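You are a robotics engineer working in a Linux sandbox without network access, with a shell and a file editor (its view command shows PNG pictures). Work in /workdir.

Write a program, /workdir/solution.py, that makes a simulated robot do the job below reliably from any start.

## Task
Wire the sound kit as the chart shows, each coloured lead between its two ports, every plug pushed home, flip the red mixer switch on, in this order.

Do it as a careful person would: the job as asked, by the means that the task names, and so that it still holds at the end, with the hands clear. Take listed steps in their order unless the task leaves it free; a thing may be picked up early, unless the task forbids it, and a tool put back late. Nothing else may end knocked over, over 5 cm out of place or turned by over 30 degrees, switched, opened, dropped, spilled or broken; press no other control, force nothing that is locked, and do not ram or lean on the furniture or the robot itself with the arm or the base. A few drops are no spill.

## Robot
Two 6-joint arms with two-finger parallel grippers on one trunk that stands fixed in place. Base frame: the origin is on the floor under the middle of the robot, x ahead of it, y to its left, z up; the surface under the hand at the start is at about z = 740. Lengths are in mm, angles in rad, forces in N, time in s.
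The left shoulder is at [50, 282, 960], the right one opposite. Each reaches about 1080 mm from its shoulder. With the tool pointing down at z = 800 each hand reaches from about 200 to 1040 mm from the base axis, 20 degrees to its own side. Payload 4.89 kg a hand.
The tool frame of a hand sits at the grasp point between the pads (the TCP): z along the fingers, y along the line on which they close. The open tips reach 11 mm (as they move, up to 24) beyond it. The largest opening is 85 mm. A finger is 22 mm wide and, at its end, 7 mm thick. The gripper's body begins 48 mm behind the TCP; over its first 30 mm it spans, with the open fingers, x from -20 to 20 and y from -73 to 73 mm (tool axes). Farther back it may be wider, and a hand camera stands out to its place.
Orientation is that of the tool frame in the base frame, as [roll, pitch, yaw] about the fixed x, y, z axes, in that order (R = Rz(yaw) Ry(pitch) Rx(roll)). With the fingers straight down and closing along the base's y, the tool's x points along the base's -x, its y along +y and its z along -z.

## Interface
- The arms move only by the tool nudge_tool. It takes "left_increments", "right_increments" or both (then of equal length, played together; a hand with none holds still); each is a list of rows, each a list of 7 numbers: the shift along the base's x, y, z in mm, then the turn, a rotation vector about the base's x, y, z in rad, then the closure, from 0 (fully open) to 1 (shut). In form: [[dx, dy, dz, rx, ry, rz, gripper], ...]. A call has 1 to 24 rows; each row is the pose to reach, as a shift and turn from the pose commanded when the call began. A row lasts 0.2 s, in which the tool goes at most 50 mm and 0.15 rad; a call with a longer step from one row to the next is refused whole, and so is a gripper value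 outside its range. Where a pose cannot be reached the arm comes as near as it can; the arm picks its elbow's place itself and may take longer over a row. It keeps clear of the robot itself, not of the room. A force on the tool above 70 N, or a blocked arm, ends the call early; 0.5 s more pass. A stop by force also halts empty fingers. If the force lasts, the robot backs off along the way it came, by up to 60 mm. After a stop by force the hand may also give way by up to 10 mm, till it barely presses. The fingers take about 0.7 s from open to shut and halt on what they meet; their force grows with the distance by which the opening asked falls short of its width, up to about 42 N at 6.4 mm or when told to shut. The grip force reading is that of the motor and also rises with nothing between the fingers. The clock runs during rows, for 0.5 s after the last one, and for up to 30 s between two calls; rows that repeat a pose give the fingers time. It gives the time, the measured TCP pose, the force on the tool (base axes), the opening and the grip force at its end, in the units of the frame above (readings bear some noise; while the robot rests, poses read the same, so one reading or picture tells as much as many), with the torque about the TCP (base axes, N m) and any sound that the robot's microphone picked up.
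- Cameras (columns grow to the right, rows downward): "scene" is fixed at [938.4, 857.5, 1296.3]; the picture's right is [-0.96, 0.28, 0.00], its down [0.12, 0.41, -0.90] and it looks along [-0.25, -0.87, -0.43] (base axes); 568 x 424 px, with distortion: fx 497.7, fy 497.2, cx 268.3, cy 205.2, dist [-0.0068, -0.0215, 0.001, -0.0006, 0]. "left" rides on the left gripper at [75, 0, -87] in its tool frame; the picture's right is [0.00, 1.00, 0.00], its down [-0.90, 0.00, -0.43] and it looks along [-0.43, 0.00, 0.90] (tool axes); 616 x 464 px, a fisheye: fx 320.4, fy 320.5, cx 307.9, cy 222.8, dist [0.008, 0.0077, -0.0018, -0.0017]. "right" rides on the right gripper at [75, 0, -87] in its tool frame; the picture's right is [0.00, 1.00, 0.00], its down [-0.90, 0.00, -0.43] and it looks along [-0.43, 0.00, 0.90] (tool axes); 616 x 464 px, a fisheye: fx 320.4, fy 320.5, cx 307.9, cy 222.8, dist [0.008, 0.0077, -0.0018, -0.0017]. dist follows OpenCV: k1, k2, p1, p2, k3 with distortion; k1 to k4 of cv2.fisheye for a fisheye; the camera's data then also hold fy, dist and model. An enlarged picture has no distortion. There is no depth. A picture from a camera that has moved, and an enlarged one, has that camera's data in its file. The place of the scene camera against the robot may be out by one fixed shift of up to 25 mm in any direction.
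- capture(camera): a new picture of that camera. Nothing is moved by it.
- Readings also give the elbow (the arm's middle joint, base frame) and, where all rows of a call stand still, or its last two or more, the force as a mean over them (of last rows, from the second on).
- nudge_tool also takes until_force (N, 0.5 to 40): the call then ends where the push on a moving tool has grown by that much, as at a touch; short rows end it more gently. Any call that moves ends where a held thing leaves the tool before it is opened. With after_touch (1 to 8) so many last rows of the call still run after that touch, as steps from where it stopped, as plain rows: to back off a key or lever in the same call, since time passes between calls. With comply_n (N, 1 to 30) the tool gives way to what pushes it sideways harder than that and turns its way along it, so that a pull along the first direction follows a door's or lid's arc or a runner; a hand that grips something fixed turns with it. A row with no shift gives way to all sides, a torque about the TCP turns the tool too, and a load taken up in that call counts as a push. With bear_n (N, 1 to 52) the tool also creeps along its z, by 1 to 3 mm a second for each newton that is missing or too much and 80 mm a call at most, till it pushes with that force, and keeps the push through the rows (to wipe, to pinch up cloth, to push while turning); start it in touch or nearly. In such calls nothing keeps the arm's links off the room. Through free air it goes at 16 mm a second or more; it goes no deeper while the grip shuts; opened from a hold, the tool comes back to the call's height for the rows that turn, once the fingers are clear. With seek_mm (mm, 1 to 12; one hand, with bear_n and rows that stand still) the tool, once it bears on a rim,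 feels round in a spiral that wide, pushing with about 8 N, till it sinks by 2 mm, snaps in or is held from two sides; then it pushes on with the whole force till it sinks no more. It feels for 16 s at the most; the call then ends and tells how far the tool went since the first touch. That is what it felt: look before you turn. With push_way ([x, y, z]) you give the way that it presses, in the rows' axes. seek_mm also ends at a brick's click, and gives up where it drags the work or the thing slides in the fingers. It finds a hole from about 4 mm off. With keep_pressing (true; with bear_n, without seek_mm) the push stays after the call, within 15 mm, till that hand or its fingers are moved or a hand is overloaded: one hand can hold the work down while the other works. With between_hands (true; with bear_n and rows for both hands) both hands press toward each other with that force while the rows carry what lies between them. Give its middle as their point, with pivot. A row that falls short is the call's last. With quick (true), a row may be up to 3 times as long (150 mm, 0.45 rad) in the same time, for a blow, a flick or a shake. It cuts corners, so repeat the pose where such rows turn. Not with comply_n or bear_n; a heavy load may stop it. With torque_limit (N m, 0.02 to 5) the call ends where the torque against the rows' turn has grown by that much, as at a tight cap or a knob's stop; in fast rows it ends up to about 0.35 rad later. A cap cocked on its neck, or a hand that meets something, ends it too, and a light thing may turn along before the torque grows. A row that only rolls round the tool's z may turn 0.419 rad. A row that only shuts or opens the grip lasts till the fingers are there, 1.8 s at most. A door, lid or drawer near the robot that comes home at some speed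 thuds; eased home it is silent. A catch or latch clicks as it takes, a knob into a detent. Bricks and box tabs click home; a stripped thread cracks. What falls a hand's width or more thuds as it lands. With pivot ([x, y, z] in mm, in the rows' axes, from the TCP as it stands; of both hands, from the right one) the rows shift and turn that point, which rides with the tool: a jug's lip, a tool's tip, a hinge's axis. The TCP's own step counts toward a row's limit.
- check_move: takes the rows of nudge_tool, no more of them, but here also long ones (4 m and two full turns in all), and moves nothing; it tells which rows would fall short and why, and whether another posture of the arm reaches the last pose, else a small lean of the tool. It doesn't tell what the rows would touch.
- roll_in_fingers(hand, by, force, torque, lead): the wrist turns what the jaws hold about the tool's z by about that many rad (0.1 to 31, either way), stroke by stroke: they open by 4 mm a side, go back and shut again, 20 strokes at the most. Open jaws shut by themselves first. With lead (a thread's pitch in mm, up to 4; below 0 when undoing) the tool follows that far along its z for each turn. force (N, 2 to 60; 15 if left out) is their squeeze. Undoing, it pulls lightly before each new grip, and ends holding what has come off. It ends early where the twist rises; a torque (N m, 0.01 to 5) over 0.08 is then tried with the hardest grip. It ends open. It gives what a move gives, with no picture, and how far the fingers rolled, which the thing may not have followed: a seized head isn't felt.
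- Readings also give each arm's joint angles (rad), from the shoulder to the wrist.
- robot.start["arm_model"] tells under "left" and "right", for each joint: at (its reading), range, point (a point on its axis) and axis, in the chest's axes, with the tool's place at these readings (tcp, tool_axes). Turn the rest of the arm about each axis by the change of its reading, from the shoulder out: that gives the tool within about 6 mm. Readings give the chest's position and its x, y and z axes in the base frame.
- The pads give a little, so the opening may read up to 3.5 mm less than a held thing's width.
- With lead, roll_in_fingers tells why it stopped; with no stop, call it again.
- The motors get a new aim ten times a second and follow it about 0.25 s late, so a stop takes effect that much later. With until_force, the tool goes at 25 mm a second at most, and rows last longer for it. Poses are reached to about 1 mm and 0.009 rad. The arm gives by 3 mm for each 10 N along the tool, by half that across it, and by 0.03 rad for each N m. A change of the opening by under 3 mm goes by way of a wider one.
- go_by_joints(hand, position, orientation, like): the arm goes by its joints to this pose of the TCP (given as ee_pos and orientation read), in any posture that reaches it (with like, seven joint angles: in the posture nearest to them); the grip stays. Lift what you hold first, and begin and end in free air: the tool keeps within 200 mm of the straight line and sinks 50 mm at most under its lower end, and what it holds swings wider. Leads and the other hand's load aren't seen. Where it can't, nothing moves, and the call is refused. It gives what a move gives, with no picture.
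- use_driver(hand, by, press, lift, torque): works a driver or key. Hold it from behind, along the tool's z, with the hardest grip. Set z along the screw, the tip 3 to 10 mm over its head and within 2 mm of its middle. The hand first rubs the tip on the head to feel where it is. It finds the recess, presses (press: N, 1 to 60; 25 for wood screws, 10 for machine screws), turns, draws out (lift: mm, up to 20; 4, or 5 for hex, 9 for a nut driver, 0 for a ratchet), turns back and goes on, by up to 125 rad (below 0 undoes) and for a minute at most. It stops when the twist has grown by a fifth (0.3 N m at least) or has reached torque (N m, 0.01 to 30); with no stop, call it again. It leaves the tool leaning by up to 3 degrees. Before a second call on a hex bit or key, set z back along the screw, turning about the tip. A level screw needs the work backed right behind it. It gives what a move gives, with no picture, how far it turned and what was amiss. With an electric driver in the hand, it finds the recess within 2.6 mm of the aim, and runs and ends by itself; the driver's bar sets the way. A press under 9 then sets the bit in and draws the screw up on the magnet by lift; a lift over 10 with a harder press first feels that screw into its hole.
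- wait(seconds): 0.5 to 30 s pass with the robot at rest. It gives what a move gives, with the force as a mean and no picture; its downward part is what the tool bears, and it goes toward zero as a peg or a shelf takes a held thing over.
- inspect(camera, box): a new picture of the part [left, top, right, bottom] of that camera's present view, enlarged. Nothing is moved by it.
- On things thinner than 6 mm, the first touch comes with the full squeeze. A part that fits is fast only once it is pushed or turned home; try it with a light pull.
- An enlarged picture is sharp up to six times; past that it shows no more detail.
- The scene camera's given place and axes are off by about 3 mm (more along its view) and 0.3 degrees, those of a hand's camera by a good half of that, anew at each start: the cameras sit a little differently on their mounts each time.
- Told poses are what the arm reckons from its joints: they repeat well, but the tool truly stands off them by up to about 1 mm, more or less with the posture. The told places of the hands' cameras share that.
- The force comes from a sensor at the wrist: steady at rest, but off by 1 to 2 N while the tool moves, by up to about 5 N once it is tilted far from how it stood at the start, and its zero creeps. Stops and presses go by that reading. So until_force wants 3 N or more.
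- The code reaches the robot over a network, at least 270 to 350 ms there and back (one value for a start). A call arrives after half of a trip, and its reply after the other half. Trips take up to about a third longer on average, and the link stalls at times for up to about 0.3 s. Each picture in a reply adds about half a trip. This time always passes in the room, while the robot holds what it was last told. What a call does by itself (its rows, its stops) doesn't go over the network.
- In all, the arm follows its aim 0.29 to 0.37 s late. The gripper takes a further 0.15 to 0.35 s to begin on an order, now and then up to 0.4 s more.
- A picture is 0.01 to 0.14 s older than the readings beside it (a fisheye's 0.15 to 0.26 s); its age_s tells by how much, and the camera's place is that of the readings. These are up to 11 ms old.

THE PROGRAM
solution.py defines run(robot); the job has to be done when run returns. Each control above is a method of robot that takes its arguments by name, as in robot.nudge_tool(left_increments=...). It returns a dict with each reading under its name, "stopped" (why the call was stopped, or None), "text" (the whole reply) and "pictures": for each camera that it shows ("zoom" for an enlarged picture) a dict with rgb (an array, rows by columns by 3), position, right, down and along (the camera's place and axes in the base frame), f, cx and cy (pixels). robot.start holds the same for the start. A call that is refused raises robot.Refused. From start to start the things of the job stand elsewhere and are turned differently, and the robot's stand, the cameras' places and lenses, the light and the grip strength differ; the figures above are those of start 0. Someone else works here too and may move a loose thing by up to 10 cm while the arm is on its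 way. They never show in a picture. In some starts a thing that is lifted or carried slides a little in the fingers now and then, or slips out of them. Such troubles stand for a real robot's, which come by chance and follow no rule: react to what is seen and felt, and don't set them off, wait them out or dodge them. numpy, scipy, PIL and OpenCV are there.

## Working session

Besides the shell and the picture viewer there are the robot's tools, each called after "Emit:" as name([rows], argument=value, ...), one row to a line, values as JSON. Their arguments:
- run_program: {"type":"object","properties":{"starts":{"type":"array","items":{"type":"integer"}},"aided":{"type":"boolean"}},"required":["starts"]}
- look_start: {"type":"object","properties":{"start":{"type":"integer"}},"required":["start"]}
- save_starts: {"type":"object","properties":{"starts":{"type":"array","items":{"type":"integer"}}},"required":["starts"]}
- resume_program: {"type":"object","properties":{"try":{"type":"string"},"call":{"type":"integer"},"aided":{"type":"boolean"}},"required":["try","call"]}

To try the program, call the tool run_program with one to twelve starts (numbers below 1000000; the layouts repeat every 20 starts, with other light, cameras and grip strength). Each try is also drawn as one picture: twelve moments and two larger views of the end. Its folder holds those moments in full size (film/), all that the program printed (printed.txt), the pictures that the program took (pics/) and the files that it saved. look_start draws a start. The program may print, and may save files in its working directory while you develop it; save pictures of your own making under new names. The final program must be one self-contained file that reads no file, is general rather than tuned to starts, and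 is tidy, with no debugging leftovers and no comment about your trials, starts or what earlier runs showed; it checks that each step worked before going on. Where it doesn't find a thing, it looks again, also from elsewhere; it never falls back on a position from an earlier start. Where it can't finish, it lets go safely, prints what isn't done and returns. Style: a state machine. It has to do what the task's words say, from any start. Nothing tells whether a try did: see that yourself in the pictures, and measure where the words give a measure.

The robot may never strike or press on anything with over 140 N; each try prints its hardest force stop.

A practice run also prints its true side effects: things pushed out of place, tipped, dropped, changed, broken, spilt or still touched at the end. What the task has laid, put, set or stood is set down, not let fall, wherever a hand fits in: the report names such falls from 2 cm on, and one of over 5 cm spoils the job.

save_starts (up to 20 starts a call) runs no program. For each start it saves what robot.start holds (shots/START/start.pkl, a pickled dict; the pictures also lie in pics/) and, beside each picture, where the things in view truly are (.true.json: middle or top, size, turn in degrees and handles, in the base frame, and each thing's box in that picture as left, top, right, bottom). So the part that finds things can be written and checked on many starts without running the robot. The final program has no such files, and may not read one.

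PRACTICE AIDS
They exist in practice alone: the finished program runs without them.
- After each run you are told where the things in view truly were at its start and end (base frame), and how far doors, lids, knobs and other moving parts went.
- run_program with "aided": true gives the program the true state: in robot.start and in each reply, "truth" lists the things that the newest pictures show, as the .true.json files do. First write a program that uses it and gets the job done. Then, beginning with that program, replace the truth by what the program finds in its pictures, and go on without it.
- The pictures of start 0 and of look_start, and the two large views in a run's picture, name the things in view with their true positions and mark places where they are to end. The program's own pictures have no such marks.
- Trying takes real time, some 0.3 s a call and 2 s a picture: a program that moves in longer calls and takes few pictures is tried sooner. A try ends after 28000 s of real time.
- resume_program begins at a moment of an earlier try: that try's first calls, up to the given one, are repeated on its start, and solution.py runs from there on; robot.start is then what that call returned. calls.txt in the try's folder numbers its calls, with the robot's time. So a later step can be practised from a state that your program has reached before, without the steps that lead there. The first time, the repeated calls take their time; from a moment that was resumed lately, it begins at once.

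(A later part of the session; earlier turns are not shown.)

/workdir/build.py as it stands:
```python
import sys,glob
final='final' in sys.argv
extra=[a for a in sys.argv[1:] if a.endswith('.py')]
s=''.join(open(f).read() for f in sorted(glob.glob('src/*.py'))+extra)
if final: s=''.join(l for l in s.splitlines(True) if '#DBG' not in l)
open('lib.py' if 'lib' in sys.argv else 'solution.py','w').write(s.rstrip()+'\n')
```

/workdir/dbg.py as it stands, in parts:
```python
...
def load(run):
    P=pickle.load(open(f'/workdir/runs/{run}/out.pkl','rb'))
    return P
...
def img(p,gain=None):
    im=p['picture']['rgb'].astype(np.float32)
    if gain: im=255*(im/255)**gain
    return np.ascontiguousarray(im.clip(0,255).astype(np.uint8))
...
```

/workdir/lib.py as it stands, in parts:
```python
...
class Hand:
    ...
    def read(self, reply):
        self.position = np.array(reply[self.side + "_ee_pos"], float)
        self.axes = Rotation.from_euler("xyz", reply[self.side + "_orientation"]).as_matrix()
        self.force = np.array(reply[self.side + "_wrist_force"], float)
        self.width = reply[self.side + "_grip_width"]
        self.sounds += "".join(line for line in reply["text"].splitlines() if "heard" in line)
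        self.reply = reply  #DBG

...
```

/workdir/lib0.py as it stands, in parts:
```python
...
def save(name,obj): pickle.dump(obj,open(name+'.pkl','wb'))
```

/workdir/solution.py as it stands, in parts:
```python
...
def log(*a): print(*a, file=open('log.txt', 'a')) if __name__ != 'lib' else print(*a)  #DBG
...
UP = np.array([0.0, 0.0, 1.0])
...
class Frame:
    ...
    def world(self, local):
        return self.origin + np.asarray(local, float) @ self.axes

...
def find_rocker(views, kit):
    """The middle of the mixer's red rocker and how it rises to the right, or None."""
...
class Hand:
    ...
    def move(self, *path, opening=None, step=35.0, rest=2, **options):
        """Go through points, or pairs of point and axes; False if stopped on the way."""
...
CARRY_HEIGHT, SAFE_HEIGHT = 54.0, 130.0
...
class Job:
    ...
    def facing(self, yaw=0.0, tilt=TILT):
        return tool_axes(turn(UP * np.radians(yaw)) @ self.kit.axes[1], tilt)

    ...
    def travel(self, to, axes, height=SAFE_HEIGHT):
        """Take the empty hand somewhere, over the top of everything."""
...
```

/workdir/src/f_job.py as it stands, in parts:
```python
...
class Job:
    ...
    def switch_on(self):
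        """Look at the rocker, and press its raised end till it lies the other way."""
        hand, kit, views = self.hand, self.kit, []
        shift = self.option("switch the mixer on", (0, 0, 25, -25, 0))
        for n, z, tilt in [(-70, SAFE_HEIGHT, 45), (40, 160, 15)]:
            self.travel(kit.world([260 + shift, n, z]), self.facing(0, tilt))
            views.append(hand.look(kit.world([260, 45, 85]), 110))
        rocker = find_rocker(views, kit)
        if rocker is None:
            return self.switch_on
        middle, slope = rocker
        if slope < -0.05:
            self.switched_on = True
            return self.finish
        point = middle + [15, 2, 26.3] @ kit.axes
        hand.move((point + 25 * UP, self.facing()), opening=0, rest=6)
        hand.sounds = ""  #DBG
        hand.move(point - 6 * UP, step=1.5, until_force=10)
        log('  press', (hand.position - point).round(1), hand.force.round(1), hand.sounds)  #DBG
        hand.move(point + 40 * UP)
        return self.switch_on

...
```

```bash
cd /workdir && for r in runs/025_*; do echo == $r; grep -E "rocker|press" $r/log.txt; grep caught $r/log.txt | awk '$NF>0.02'; awk '/^[0-9]+ [a-z_]+ /{c[$2]++} END{for(k in c) if(k!="park_right_hand") printf "%s:%d ",k,c[k]; print ""}' $r/log.txt; grep -E "gap" $r/log.txt | awk '$4>0.7 || $4<-0.7 || $6<0.6'; grep -E "seek|STOP|blocked" $r/log.txt; done
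```

```text
== runs/025_start31337
  rocker 4552 [279.3  48.7  81.4] [264.4  30.4  70.4] [294.4  66.4  92. ] 0.155
  press [-0.8 -1.2  1.1] [-0.1 -0.2  1.6] heard: click
  rocker 4184 [280.4  48.9  81.3] [265.6  31.6  70.4] [296.8  65.2  90.8] -0.216
carry:12 choose_plug:13 finish:1 push_home:12 check_plug:12 read_chart:1 find_ports:1 measure_plug:12 check_wiring:1 enter_port:12 grasp:12 switch_on:2 measure_kit:1 line_up:12 find_board:1 
== runs/025_start412708
  rocker 5006 [279.9  48.4  81.4] [264.4  30.4  70.4] [295.6  66.4  92. ] 0.144
  press [-0.4 -0.7  1.7] [-0.7 -0.3  0.1] heard: click
  rocker 4784 [281.2  48.3  81.6] [266.8  30.4  70.4] [298.   66.4  92. ] -0.232
carry:12 choose_plug:13 finish:1 push_home:12 check_plug:12 read_chart:1 find_ports:1 measure_plug:12 check_wiring:1 enter_port:12 grasp:12 switch_on:2 measure_kit:1 line_up:12 find_board:1 
== runs/025_start48202
  rocker 4734 [280.5  49.1  81.4] [264.4  31.6  70.4] [295.6  67.6  92. ] 0.139
  press [-2.7 -2.6  0.7] [-2.  -1.3  0.7] heard: click
  rocker 4512 [281.7  49.1  81.3] [266.8  31.6  70.4] [298.   66.4  92. ] -0.231
carry:12 choose_plug:13 finish:1 push_home:12 check_plug:12 read_chart:1 find_ports:1 measure_plug:12 check_wiring:1 enter_port:12 grasp:12 switch_on:2 measure_kit:1 line_up:12 find_board:1 
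  gap #38 yellow -2.3 share 1.00 ring [-0.6 -1.4  0. ]
  gap #84 yellow -0.3 share 0.57 ring [-0.1  1.5  0. ]
== runs/025_start640000
  rocker 4933 [280.1  49.7  80.9] [264.4  31.6  69.2] [295.6  67.6  92. ] 0.151
  press [-3.  -4.1 -2.7] [-1.8 -1.5 -0.4] heard: click
  rocker 4970 [280.   49.7  80.8] [264.4  31.6  69.2] [295.6  67.6  92. ] 0.145
  press [0.4 0.6 1.6] [-0.9 -0.4  1.8] heard: click
  rocker 4610 [280.4  49.7  80.9] [265.6  31.6  69.2] [295.6  67.6  92. ] -0.189
carry:12 choose_plug:13 finish:1 push_home:12 check_plug:12 read_chart:1 find_ports:1 measure_plug:12 check_wiring:1 enter_port:12 grasp:12 switch_on:3 measure_kit:1 line_up:12 find_board:1 
== runs/025_start999983
  rocker 5007 [279.4  48.6  81.2] [264.4  30.4  70.4] [295.6  67.6  92. ] 0.141
  press [0.3 0.1 1.5] [-0.1 -0.3  2.1] heard: click
  rocker 4680 [281.   48.7  81.4] [266.8  31.6  70.4] [298.   66.4  92. ] -0.228
carry:12 choose_plug:13 finish:1 push_home:12 check_plug:12 read_chart:1 find_ports:1 measure_plug:12 check_wiring:1 enter_port:12 grasp:12 switch_on:2 measure_kit:1 line_up:12 find_board:1 
```

```bash
cd /workdir && tail -22 runs/025_start640000/calls.txt; cat > tmp/hook_rocker.py <<'E'


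def hook(job):
    def look():
        hand, kit, views = job.hand, job.kit, []
        for n, z, tilt in [(-70, SAFE_HEIGHT, 45), (40, 160, 15)]:
            job.travel(kit.world([260, n, z]), job.facing(0, tilt))
            views.append(hand.look(kit.world([260, 45, 85]), 110))
        return find_rocker(views, kit)

    def trial():
        hand, kit = job.hand, job.kit
        middle, slope = look()
        for du, force in [(15, 10), (16.5, 10), (15, 10), (16.5, 10), (12, 10), (12, 10), (13.5, 10), (13.5, 10), (10.5, 10), (10.5, 10)]:
            for sign in (1, -1):
                point = middle + [sign * (du if sign > 0 else 12), 2, 26.3] @ kit.axes
                hand.move((point + 25 * UP, job.facing()), opening=0, rest=6)
                before = kit.axes @ (hand.position - point)
                hand.sounds = ""
                hand.move(point - 6 * UP, step=1.5, until_force=force)
                if sign > 0:
                    log('PRESS', du, force, before.round(1), (kit.axes @ (hand.position - point)).round(1), (kit.axes @ hand.force).round(1), hand.sounds, '|', hand.reply['stopped'])
                hand.sounds = ""
                hand.move(point + 40 * UP)
                if sign > 0:
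                    log('   up:', hand.sounds)
                    log('   slope', look()[1].round(2))
    job.park_right_hand = trial
E
python3 mkresume.py 025_start640000 switch_on 0 0 1 2 3 4 5 6 7 8 9 10 11 tmp/hook_rocker.py; tail -20 solution.py | cut -c1-150
```

```text
315 720.9 s inspect
316 723.6 s nudge_tool
317 724.0 s inspect
318 727.0 s nudge_tool
319 727.5 s inspect
320 730.1 s nudge_tool
321 730.5 s inspect
322 733.5 s nudge_tool
323 738.6 s nudge_tool
324 740.4 s nudge_tool
325 742.7 s nudge_tool
326 743.1 s inspect
327 745.7 s nudge_tool
328 746.1 s inspect
329 749.1 s nudge_tool
330 754.3 s nudge_tool
331 756.1 s nudge_tool
332 758.5 s nudge_tool
333 758.8 s inspect
334 761.4 s nudge_tool
335 761.8 s inspect
336 765.3 s nudge_tool
                if sign > 0:
                    log('   up:', hand.sounds)
                    log('   slope', look()[1].round(2))
    job.park_right_hand = trial

class Resumed:
    def __init__(self, robot):
        self.r = robot; self.start = dict(robot.start, pictures=robot.capture(camera='left')['pictures'])
    def __getattr__(self, k): return getattr(self.r, k)
def run(robot):
    job = Job(Resumed(robot))
    job.kit = Frame(np.array([998.9585132385854, 170.13525732220577, 748.2545325322466]), np.array([[-0.744248937907898, -0.6679023270081978, 0.0], [0
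    job.hand.mount_error = np.array([1.9482057683511167, -0.3209296734409295, -4.035209087418998, 0.0011352989940588104, -2.8906077790664356e-05, 0.00
    job.wiring = ['red', 'yellow', 'red', 'yellow', 'blue', 'white', 'green', 'blue', 'white', 'green', 'orange', 'orange']; job.order = ['orange', 'w
    job.places = dict(yellow=15, white=127, red=239, orange=351, blue=463, green=575)
    job.home = set([0, 1, 2, 3, 4, 5, 6, 7, 8, 9, 10, 11]); job.snapped = set([0, 1, 2, 3, 4, 5, 6, 7, 8, 9, 10, 11]); job.port = 0
    job.park_right_hand = job.switch_on
    if 'hook' in globals(): hook(job)
    try: job.run()
    finally: pickle.dump(PICS, open('out.pkl', 'wb'))
```

Emit:
resume_program(try="025_start640000", call=317)

```text
start 640000: the program ran to its end; ended at 982 s after 105 calls; force stops 0; side effects: none; picture: runs/026_start640000/film.png
truly, at the start (base frame, mm): red lead middle [701.0, 147.0, 752.0]; red plug middle [796.0, 80.0, 756.0], turned -138.0 degrees; red plug middle [757.0, 45.0, 756.0], turned -138.0 degrees; yellow lead middle [867.0, 297.0, 752.0]; yellow plug middle [962.0, 229.0, 756.0], turned -138.0 degrees; yellow plug middle [924.0, 195.0, 756.0], turned -138.0 degrees; blue lead middle [534.0, -2.0, 752.0]; blue plug middle [624.0, -64.0, 755.0], turned -138.0 degrees; blue plug middle [585.0, -99.0, 755.0], turned -138.0 degrees; white lead middle [784.0, 222.0, 752.0]; white plug middle [879.0, 155.0, 756.0], turned -138.0 degrees; white plug middle [841.0, 120.0, 756.0], turned -138.0 degrees; green lead middle [451.0, -78.0, 752.0]; green plug middle [546.0, -145.0, 756.0], turned -138.0 degrees; green plug middle [507.0, -179.0, 756.0], turned -138.0 degrees; orange lead middle [617.0, 72.0, 752.0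]
truly, at the end (base frame, mm): red lead middle [880.0, 216.0, 767.0]; red plug middle [999.0, 173.0, 781.0], turned -138.0 degrees; red plug middle [910.0, 93.0, 781.0], turned -138.0 degrees; yellow lead middle [847.0, 186.0, 765.0]; yellow plug middle [962.0, 139.0, 781.0], turned -138.0 degrees; yellow plug middle [878.0, 65.0, 781.0], turned -138.0 degrees; blue lead middle [712.0, 61.0, 766.0]; blue plug middle [837.0, 38.0, 781.0], turned -138.0 degrees; blue plug middle [721.0, -66.0, 781.0], turned -138.0 degrees; white lead middle [679.0, 30.0, 764.0]; white plug middle [807.0, 0.0, 781.0], turned -138.0 degrees; white plug middle [692.0, -103.0, 781.0], turned -138.0 degrees; green lead middle [638.0, -8.0, 768.0]; green plug middle [776.0, -28.0, 781.0], turned -138.0 degrees; green plug middle [658.0, -133.0, 781.0], turned -138.0 degrees; orange lead middle [516.0, -111.0, 764.0]
Not done: the mixer is not switched on.
```

```bash
cd /workdir && cut -c1-260 runs/026_start640000/log.txt | grep -v rocker
```

```text
724 trial 0 0 0
PRESS 15 10 [ 0.4  0.2 25.2] [2.9 0.3 3.2] [ 3.6 -0.4  2.1] heard: click | stopped in row 20 (left hand): the force on the tool changed by as much as was asked; the commanded pose now lies on the row's line, as far along as the tool got
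  LAG [ 1.6  2.2 -1.3]
   up: 
   slope 0.14
PRESS 16.5 10 [-0.4  0.  25. ] [ 3.7  0.6 -4.5] [ 8.1 -1.3  3.4] heard: click | None
   up: heard: click
   slope 0.15
PRESS 15 10 [-0.2  0.1 25.1] [ 0.2 -0.2  0.7] [ 0.6 -0.   1.5] heard: click | stopped in row 22 (left hand): the force on the tool changed by as much as was asked; the commanded pose now lies on the row's line, as far along as the tool got
   up: 
   slope -0.22
PRESS 16.5 10 [-0.1  0.1 24.7] [ 3.5  0.4 -4.7] [7.4 1.3 2.2] heard: click | None
   up: heard: click
   slope 0.15
PRESS 12 10 [-0.1  0.3 24.8] [-0.2 -0.1  1.6] [ 0.7 -0.1  1.4] heard: click | stopped in row 22 (left hand): the force on the tool changed by as much as was asked; the commanded pose now lies on the row's line, as far along as the tool got
   up: 
   slope -0.22
PRESS 12 10 [-0.5  0.3 24.3] [ 0.1 -0.2  1.7] [ 1.1 -0.2  1.6] heard: click | stopped in row 22 (left hand): the force on the tool changed by as much as was asked; the commanded pose now lies on the row's line, as far along as the tool got
   up: 
   slope -0.22
PRESS 13.5 10 [ 0.6 -0.2 24.7] [ 0.2 -0.   1.1] [ 1.  -0.1  1.4] heard: click | stopped in row 22 (left hand): the force on the tool changed by as much as was asked; the commanded pose now lies on the row's line, as far along as the tool got
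   up: 
   slope -0.22
PRESS 13.5 10 [-0.   0.6 24.7] [1.  0.4 1.2] [ 0.9 -0.4  0.8] heard: click | stopped in row 22 (left hand): the force on the tool changed by as much as was asked; the commanded pose now lies on the row's line, as far along as the tool got
   up: 
   slope -0.22
PRESS 10.5 10 [-0.1 -0.1 24.5] [-0.2 -0.1  1.9] [ 0.6 -0.3  1.8] heard: click | stopped in row 21 (left hand): the force on the tool changed by as much as was asked; the commanded pose now lies on the row's line, as far along as the tool got
   up: 
   slope -0.23
PRESS 10.5 10 [ 0.3  0.4 24.7] [ 0.  -0.1  1.9] [1.  0.2 1.3] heard: click | stopped in row 21 (left hand): the force on the tool changed by as much as was asked; the commanded pose now lies on the row's line, as far along as the tool got
   up: 
   slope -0.22
```

```bash
cd /workdir && sed -i 's/for du, force in \[.*\]:/for du, force in [(9, 10), (9, 10), (7.5, 10), (7.5, 10), (6, 10), (6, 10), (4.5, 10), (3, 10)]:/; s/else 12)/else 11)/' tmp/hook_rocker.py && python3 mkresume.py 025_start640000 switch_on 0 0 1 2 3 4 5 6 7 8 9 10 11 tmp/hook_rocker.py
```

```text
(no output)
```

Emit:
resume_program(try="025_start640000", call=317)

```text
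start 640000: the program ran to its end; ended at 930 s after 85 calls; force stops 0; side effects: none; picture: runs/027_start640000/film.png
truly, at the start (base frame, mm): red lead middle [701.0, 147.0, 752.0]; red plug middle [796.0, 80.0, 756.0], turned -138.0 degrees; red plug middle [757.0, 45.0, 756.0], turned -138.0 degrees; yellow lead middle [867.0, 297.0, 752.0]; yellow plug middle [962.0, 229.0, 756.0], turned -138.0 degrees; yellow plug middle [924.0, 195.0, 756.0], turned -138.0 degrees; blue lead middle [534.0, -2.0, 752.0]; blue plug middle [624.0, -64.0, 755.0], turned -138.0 degrees; blue plug middle [585.0, -99.0, 755.0], turned -138.0 degrees; white lead middle [784.0, 222.0, 752.0]; white plug middle [879.0, 155.0, 756.0], turned -138.0 degrees; white plug middle [841.0, 120.0, 756.0], turned -138.0 degrees; green lead middle [451.0, -78.0, 752.0]; green plug middle [546.0, -145.0, 756.0], turned -138.0 degrees; green plug middle [507.0, -179.0, 756.0], turned -138.0 degrees; orange lead middle [617.0, 72.0, 752.0]
truly, at the end (base frame, mm): red lead middle [880.0, 216.0, 767.0]; red plug middle [999.0, 173.0, 781.0], turned -138.0 degrees; red plug middle [909.0, 93.0, 781.0], turned -138.0 degrees; yellow lead middle [847.0, 186.0, 765.0]; yellow plug middle [962.0, 139.0, 781.0], turned -138.0 degrees; yellow plug middle [878.0, 64.0, 781.0], turned -138.0 degrees; blue lead middle [712.0, 61.0, 766.0]; blue plug middle [837.0, 38.0, 781.0], turned -138.0 degrees; blue plug middle [721.0, -66.0, 781.0], turned -138.0 degrees; white lead middle [679.0, 30.0, 764.0]; white plug middle [807.0, 0.0, 781.0], turned -138.0 degrees; white plug middle [692.0, -103.0, 781.0], turned -138.0 degrees; green lead middle [638.0, -8.0, 768.0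]; green plug middle [775.0, -28.0, 781.0], turned -138.0 degrees; green plug middle [658.0, -133.0, 781.0], turned -138.0 degrees; orange lead middle [516.0, -111.0, 764.0]
Not done: the mixer is not switched on.
```

```bash
cd /workdir && cut -c1-110 runs/027_start640000/log.txt | grep -v rocker
```

```text
724 trial 0 0 0
PRESS 9 10 [-0.3 -0.2 25. ] [0.1 0.3 2.2] [0.8 0.3 1.5] heard: click | stopped in row 21 (left hand): the forc
   up: 
   slope -0.22
PRESS 9 10 [-0.5 -0.  24.9] [0.5 0.  2. ] [ 1.4 -0.3  1.8] heard: click | stopped in row 21 (left hand): the f
   up: 
   slope -0.22
PRESS 7.5 10 [-0.3 -0.3 24.9] [0.6 0.2 2.5] [ 0.6 -0.1  1.7] heard: click | stopped in row 21 (left hand): the
   up: 
   slope -0.22
PRESS 7.5 10 [ 0.3  0.2 24.6] [0.3 0.4 2.3] [0.8 0.  1.5] heard: click | stopped in row 21 (left hand): the fo
   up: 
   slope -0.22
PRESS 6 10 [-0.8  0.4 24.9] [ 0.6 -0.2  2.7] [1.1 0.6 1.4] heard: click | stopped in row 21 (left hand): the f
   up: 
   slope -0.22
PRESS 6 10 [-0.3  0.4 24.4] [ 0.2 -0.2  2.8] [1.2 1.  1.2] heard: click | stopped in row 21 (left hand): the f
   up: 
   slope -0.22
PRESS 4.5 10 [ 0.4  0.5 24.8] [0.7 0.5 2.9] [0.9 0.1 1.6] heard: click | stopped in row 21 (left hand): the fo
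   up: 
   slope -0.22
PRESS 3 10 [-0.  -0.3 24.3] [1.1 0.7 2.9] [2.3 1.7 2.2] heard: click | stopped in row 20 (left hand): the forc
   up: 
   slope -0.23
```

```bash
cd /workdir && python3 - <<'E'
s=open('src/f_job.py').read()
s=s.replace("        point = middle + [15, 2, 26.3] @ kit.axes\n","        # Farther out, the fingertips would slide off the rocker's end and tip it back.\n        point = middle + [9, 2, 26.3] @ kit.axes\n")
open('src/f_job.py','w').write(s)
E
python3 build.py lib; python3 build.py
cat > tmp/audit.py <<'E'
import re,glob,sys,numpy as np,collections
np.set_printoptions(precision=2,suppress=True,linewidth=200)
A=collections.defaultdict(list)
num=lambda s:[float(x) for x in re.findall(r'-?\d+\.?\d*',s)]
for f in sorted(sum([glob.glob(f'/workdir/runs/{p}_*/log.txt') for p in sys.argv[1:]],[])):
    r=f.split('/')[-2]; L=open(f).read().splitlines(); spots=[]; need=2; col=None; state=None
    for l in L:
        w=l.split()
        if w[0].isdigit():
            state=w[1]
            if spots:
                k=need
                A['spot true (lowest wanted)'].append((spots[k-1] if len(spots)>=k else 0,r))
                if len(spots)>k: A['spot next/true'].append((spots[k]/spots[k-1],r+' '+spotcol))
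                if k==2 and len(spots)>1: A['spot second/first (>0.7)'].append((spots[1]/spots[0],r+' '+spotcol))
                spots=[]
        elif w[0]=='spot':
            if not spots: need=1 if w[1]==col else 2; col=w[1]; spotcol=col+str(need)
            spots.append(float(w[-1]))
        elif w[0]=='lying': A['lying share (>0.35)'].append((float(l.split('share')[1].split()[0]),r+' '+w[1]+w[2]))
        elif w[0]=='held': A['held share (>0.75)'].append((float(l.split('share')[1].split()[0]),r+' '+w[1]+w[2])); cur=w[2]
        elif w[0]=='slid': v=num(l); A['slid side'].append((v[0],r)); A['slid along'].append((v[1],r)); A['slid up'].append((v[2],r)); A['slid pitch'].append((v[3],r))
        elif w[0]=='ring':
            A['ring none'].append((float('None' in l),r))
            if 'None' not in l: v=num(l); A['ring du'].append((v[0],r)); A['ring dn'].append((v[1],r))
        elif w[0]=='grip': v=num(l); A['grip width err (<1.3)'].append((v[0]-(12 if col in('blue','orange') else 14),r+' '+col))
        elif w[0]=='carried': v=num(l); A['carried width err'].append((v[1]-(12 if col in('blue','orange') else 14),r+' '+col)); A['carried F'].append((np.linalg.norm(v[2:5]),r+' '+col))
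        elif w[0]=='entry': v=num(l); A['entry stopped'].append((float(w[1]=='False'),r)); A['entry depth (>5)'].append((v[0],r+' '+col)); A['entry F'].append((np.linalg.norm(v[4:7]),r))
        elif w[0]=='seek': A['seek depth'].append((num(l)[0],r+' '+col))
        elif w[0]=='push': A['push F'].append((-num(l)[2],r))
        elif w[0]=='gap': A['gap (<1.3) '+state].append((float(w[3]),r+' '+w[1]+w[2])); A['gap share (>0.35) '+state].append((float(w[5]),r+' '+w[1]+w[2]))
        elif w[0]=='adjust': A['adjust rings (>=15)'].append((float(w[1]),r)); A['adjust std'].append((float(w[2]),r))
        elif w[0]=='chart': v=num(l); A['chart votes'].append((max(v) if v else 0,r)); A['chart kinds'].append((len(v),r))
        elif w[0] in('LAG','STOP','blocked'): A[w[0]].append((np.linalg.norm(num(l)[:3]),r+' '+state))
for k,v in A.items():
    v.sort(); x=np.array([a for a,_ in v])
    print(f'{k:32s} n={len(x):4d} {np.percentile(x,[0,2,50,98,100])}  lo {v[0][1]} | hi {v[-1][1]}')
E
python3 tmp/audit.py 020 021 025
```

```text
adjust rings (>=15)              n=  25 [22.   22.48 24.   24.52 25.  ]  lo 020_start6125 | hi 020_start11234
adjust std                       n=  25 [0.13 0.13 0.21 0.35 0.36]  lo 020_start2041 | hi 020_start7146
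chart votes                      n=  25 [22.   23.92 37.   49.28 56.  ]  lo 021_start23633 | hi 020_start3062
chart kinds                      n=  25 [1. 1. 1. 1. 1.]  lo 020_start1020 | hi 025_start999983
spot true (lowest wanted)        n= 301 [0.61 0.68 0.97 1.06 1.09]  lo 020_start10209 | hi 025_start31337
spot next/true                   n= 248 [0.3  0.33 0.39 0.75 0.98]  lo 021_start20310 white2 | hi 020_start10209 white1
spot second/first (>0.7)         n= 150 [0.66 0.68 0.96 1.   1.  ]  lo 020_start10209 red2 | hi 025_start999983 green2
lying share (>0.35)              n= 301 [0.17 0.61 0.86 1.   1.  ]  lo 020_start10209 #30white | hi 025_start999983 #24white
grip width err (<1.3)            n= 300 [-0.5 -0.5  0.   0.2  0.2]  lo 020_start11234 white | hi 025_start640000 orange
carried width err                n= 300 [-0.5 -0.5  0.   0.2  0.2]  lo 020_start10209 blue | hi 025_start640000 orange
carried F                        n= 300 [0.22 0.32 1.14 2.07 2.32]  lo 020_start10209 yellow | hi 021_start26958 red
held share (>0.75)               n= 300 [0.82 0.86 0.96 1.   1.  ]  lo 021_start26958 #13orange | hi 025_start999983 #73green
slid side                        n= 300 [-1.4 -1.3 -0.2  1.2  1.2]  lo 020_start4083 | hi 025_start640000
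slid along                       n= 300 [-1.4 -0.9  0.6  1.9  2.2]  lo 025_start999983 | hi 020_start1020
slid up                          n= 300 [-0.7 -0.4  0.1  0.5  0.7]  lo 025_start999983 | hi 020_start3062
slid pitch                       n= 300 [-2.2  -0.8   0.1   1.31  4.2 ]  lo 021_start22592 | hi 020_start6125
ring none                        n= 300 [0. 0. 0. 0. 0.]  lo 020_start1020 | hi 025_start999983
ring du                          n= 300 [-0.8 -0.7 -0.   0.6  0.8]  lo 021_start21451 | hi 025_start640000
ring dn                          n= 300 [-0.9 -0.4  0.9  2.8  3.3]  lo 020_start5104 | hi 021_start26958
entry stopped                    n= 300 [0. 0. 0. 0. 1.]  lo 020_start1020 | hi 020_start10209
entry depth (>5)                 n= 300 [ 1.2  7.4  8.6  9.5 10. ]  lo 020_start10209 orange | hi 020_start9188 white
entry F                          n= 300 [0.24 0.46 2.43 5.43 6.27]  lo 020_start10209 | hi 025_start412708
push F                           n= 738 [ 6.5   8.   10.7  18.95 22.2 ]  lo 020_start6125 | hi 021_start26958
gap (<1.3) check_plug            n= 300 [-2.4 -0.7 -0.2  1.2  1.6]  lo 021_start24775 #38yellow | hi 020_start5104 #38yellow
gap share (>0.35) check_plug     n= 300 [0.88 0.92 1.   1.   1.  ]  lo 020_start1020 #81green | hi 025_start999983 #81green
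LAG                              n=   5 [19.25 19.38 21.32 23.24 23.36]  lo 025_start640000 measure_plug | hi 021_start26958 measure_plug
gap (<1.3) check_wiring          n= 300 [-2.2 -0.4  0.   1.4  1.7]  lo 021_start26958 #84yellow | hi 020_start4083 #85red
gap share (>0.35) check_wiring   n= 300 [0.54 0.61 0.93 1.   1.  ]  lo 020_start9188 #84yellow | hi 025_start999983 #85red
seek depth                       n=   1 [15. 15. 15. 15. 15.]  lo 020_start10209 orange | hi 020_start10209 orange
```

```bash
cd /workdir && grep -H -B3 -A3 LAG runs/02[015]_*/log.txt | cut -c1-150; grep -H -E "gap #(38|84) yellow" runs/02[15]_*/log.txt | cut -c1-120
```

```text
runs/020_start1020/log.txt-   spot yellow [-17. -63.   7.] 320.0 0.97
runs/020_start1020/log.txt-   spot yellow [  34. -115.    7.] 130.0 0.36
runs/020_start1020/log.txt-310 measure_plug 1 40 132
runs/020_start1020/log.txt:  LAG [-6.4  1.2 20.3]
runs/020_start1020/log.txt-  lying #42 yellow [-13.3 -63.9   7.8] yaw -35.3 pitch 0.8 share 0.81
runs/020_start1020/log.txt-320 grasp 1 43 138
runs/020_start1020/log.txt-  plan (0, 27.0) hits 0 direct 0
--
runs/020_start4083/log.txt-   spot yellow [-16. -64.   7.] 320.0 0.96
runs/020_start4083/log.txt-   spot yellow [  34. -117.    7.] 130.0 0.38
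runs/020_start4083/log.txt-314 measure_plug 1 40 134
runs/020_start4083/log.txt:  LAG [-6.9  1.9 20.7]
runs/020_start4083/log.txt-  lying #42 yellow [-13.5 -64.    7.2] yaw -35.1 pitch 1.0 share 0.92
runs/020_start4083/log.txt-324 grasp 1 43 140
runs/020_start4083/log.txt-  plan (0, 27.0) hits 0 direct 0
--
runs/021_start26958/log.txt-   spot yellow [-17. -63.   7.] 320.0 0.97
runs/021_start26958/log.txt-   spot yellow [  34. -117.    7.] 130.0 0.34
runs/021_start26958/log.txt-310 measure_plug 1 40 136
runs/021_start26958/log.txt:  LAG [-9.5  3.8 21. ]
runs/021_start26958/log.txt-  lying #42 yellow [-13.2 -63.7   7.4] yaw -34.7 pitch 0.8 share 0.86
runs/021_start26958/log.txt-320 grasp 1 43 142
runs/021_start26958/log.txt-  plan (0, 27.0) hits 0 direct 0
--
runs/025_start640000/log.txt-   spot yellow [-16. -63.   7.] 320.0 1.01
runs/025_start640000/log.txt-   spot yellow [  35. -115.    7.] 130.0 0.4
runs/025_start640000/log.txt-321 measure_plug 1 40 136
runs/025_start640000/log.txt:  LAG [-4.1  0.7 18.8]
runs/025_start640000/log.txt-  lying #42 yellow [-13.6 -63.    7.1] yaw -36.6 pitch 0.8 share 0.90
runs/025_start640000/log.txt-332 grasp 1 43 142
runs/025_start640000/log.txt-  plan (0, 27.0) hits 0 direct 0
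--
runs/025_start999983/log.txt-   spot yellow [-16. -64.   7.] 320.0 0.98
runs/025_start999983/log.txt-   spot yellow [  34. -117.    7.] 130.0 0.36
runs/025_start999983/log.txt-322 measure_plug 1 40 139
runs/025_start999983/log.txt:  LAG [-5.5  0.6 20.1]
runs/025_start999983/log.txt-  lying #42 yellow [-13.9 -63.5   7. ] yaw -35.7 pitch 0.8 share 0.93
runs/025_start999983/log.txt-332 grasp 1 43 145
runs/025_start999983/log.txt-  plan (0, 27.0) hits 0 direct 0
runs/021_start20310/log.txt:  gap #38 yellow -0.1 share 1.00 ring [-0.1  0.4  0. ]
runs/021_start20310/log.txt:  gap #84 yellow 0.2 share 0.89 ring [-0.1  1.7  0. ]
runs/021_start21451/log.txt:  gap #38 yellow 0.0 share 1.00 ring [-0.4  1.1  0. ]
runs/021_start21451/log.txt:  gap #84 yellow -0.3 share 0.92 ring [-0.5  1.2  0. ]
runs/021_start22592/log.txt:  gap #38 yellow 0.1 share 1.00 ring [-0.2  1.   0. ]
runs/021_start22592/log.txt:  gap #84 yellow 0.0 share 0.68 ring [-0.7  1.9  0. ]
runs/021_start23633/log.txt:  gap #38 yellow -0.2 share 1.00 ring [-0.6  0.4  0. ]
runs/021_start23633/log.txt:  gap #84 yellow 0.5 share 0.96 ring [-0.5  2.1  0. ]
runs/021_start24775/log.txt:  gap #38 yellow -2.4 share 1.00 ring [-1.4 -1.7  0. ]
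runs/021_start24775/log.txt:  gap #84 yellow -1.6 share 0.79 ring None
runs/021_start25816/log.txt:  gap #38 yellow -0.2 share 1.00 ring [-0.2  0.4  0. ]
runs/021_start25816/log.txt:  gap #84 yellow -0.1 share 0.68 ring [-0.2  1.6  0. ]
runs/021_start26958/log.txt:  gap #38 yellow -0.1 share 1.00 ring [-0.5  0.9  0. ]
runs/021_start26958/log.txt:  gap #84 yellow -2.2 share 0.61 ring None
runs/021_start27099/log.txt:  gap #38 yellow -0.3 share 1.00 ring [-0.6  1.1  0. ]
runs/021_start27099/log.txt:  gap #84 yellow -0.1 share 0.75 ring [-0.7  2.6  0. ]
runs/025_start31337/log.txt:  gap #38 yellow -0.7 share 1.00 ring None
runs/025_start31337/log.txt:  gap #84 yellow -0.1 share 0.68 ring [-0.8  1.5  0. ]
runs/025_start412708/log.txt:  gap #38 yellow 0.1 share 1.00 ring [-0.3  0.5  0. ]
runs/025_start412708/log.txt:  gap #84 yellow 0.3 share 0.82 ring [0.1 1.2 0. ]
runs/025_start48202/log.txt:  gap #38 yellow -2.3 share 1.00 ring [-0.6 -1.4  0. ]
runs/025_start48202/log.txt:  gap #84 yellow -0.3 share 0.57 ring [-0.1  1.5  0. ]
runs/025_start640000/log.txt:  gap #38 yellow 0.0 share 1.00 ring [-0.4  1.1  0. ]
runs/025_start640000/log.txt:  gap #84 yellow -0.1 share 0.64 ring [-0.4  1.5  0. ]
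runs/025_start999983/log.txt:  gap #38 yellow -0.3 share 1.00 ring [-0.6  0.8  0. ]
runs/025_start999983/log.txt:  gap #84 yellow -0.1 share 0.79 ring [-0.1  2.   0. ]
```

```bash
cd /workdir && python3 - <<'E'
from dbg import *
P=load('025_start412708'); p=[p for p in P if p['state']=='read_chart'][0]
im=img(p,0.8)[::-1,::-1]; Image.fromarray(cv2.resize(np.ascontiguousarray(im),None,fx=1.6,fy=1.6,interpolation=cv2.INTER_CUBIC)).save('tmp/m.png')
E
python3 build.py final && cp solution.py tmp/final_v7.py && md5sum solution.py && wc -l solution.py && awk 'length>100' solution.py | wc -l && grep -n -E "DBG|log\(|pickle|open\(|truth|PICS|CALLS" solution.py; python3 -m pyflakes solution.py 2>&1 | head; diff tmp/final_v6.py solution.py
```

```text
4b26c11e73d2870be509f7fd76c6cb6e  solution.py
1148 solution.py
0
python3.13: No module named pyflakes
536,537c536,538
<     """Whether another lead lies on the held plug, between the pads."""
<     rgb = view.sample(plug.frame().world(grid((-5, 5, 0.5), (-27, -10, 0.5), plug.radius)))
---
>     """Whether another lead lies on the held plug: a solid band of its colour, not just grain."""
>     top = plug.frame().world(grid((-5, 5, 0.25), (-27, -5, 0.25), plug.radius))
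>     rgb = cv2.blur(view.sample(top), (5, 5))
539c540,542
<     return any(np.mean(likeness(rgb, colour) - own > 0.5) > 0.12 for colour in TINT)
---
>     bands = [ndimage.binary_opening(likeness(rgb, colour) - own > 0.5, np.ones((9, 9)))
>              for colour in TINT]
>     return any(band.mean() > 0.12 for band in bands)
1130c1133,1134
<         point = middle + [15, 2, 26.3] @ kit.axes
---
>         # Farther out, the fingertips would slide off the rocker's end and tip it back.
>         point = middle + [9, 2, 26.3] @ kit.axes
```

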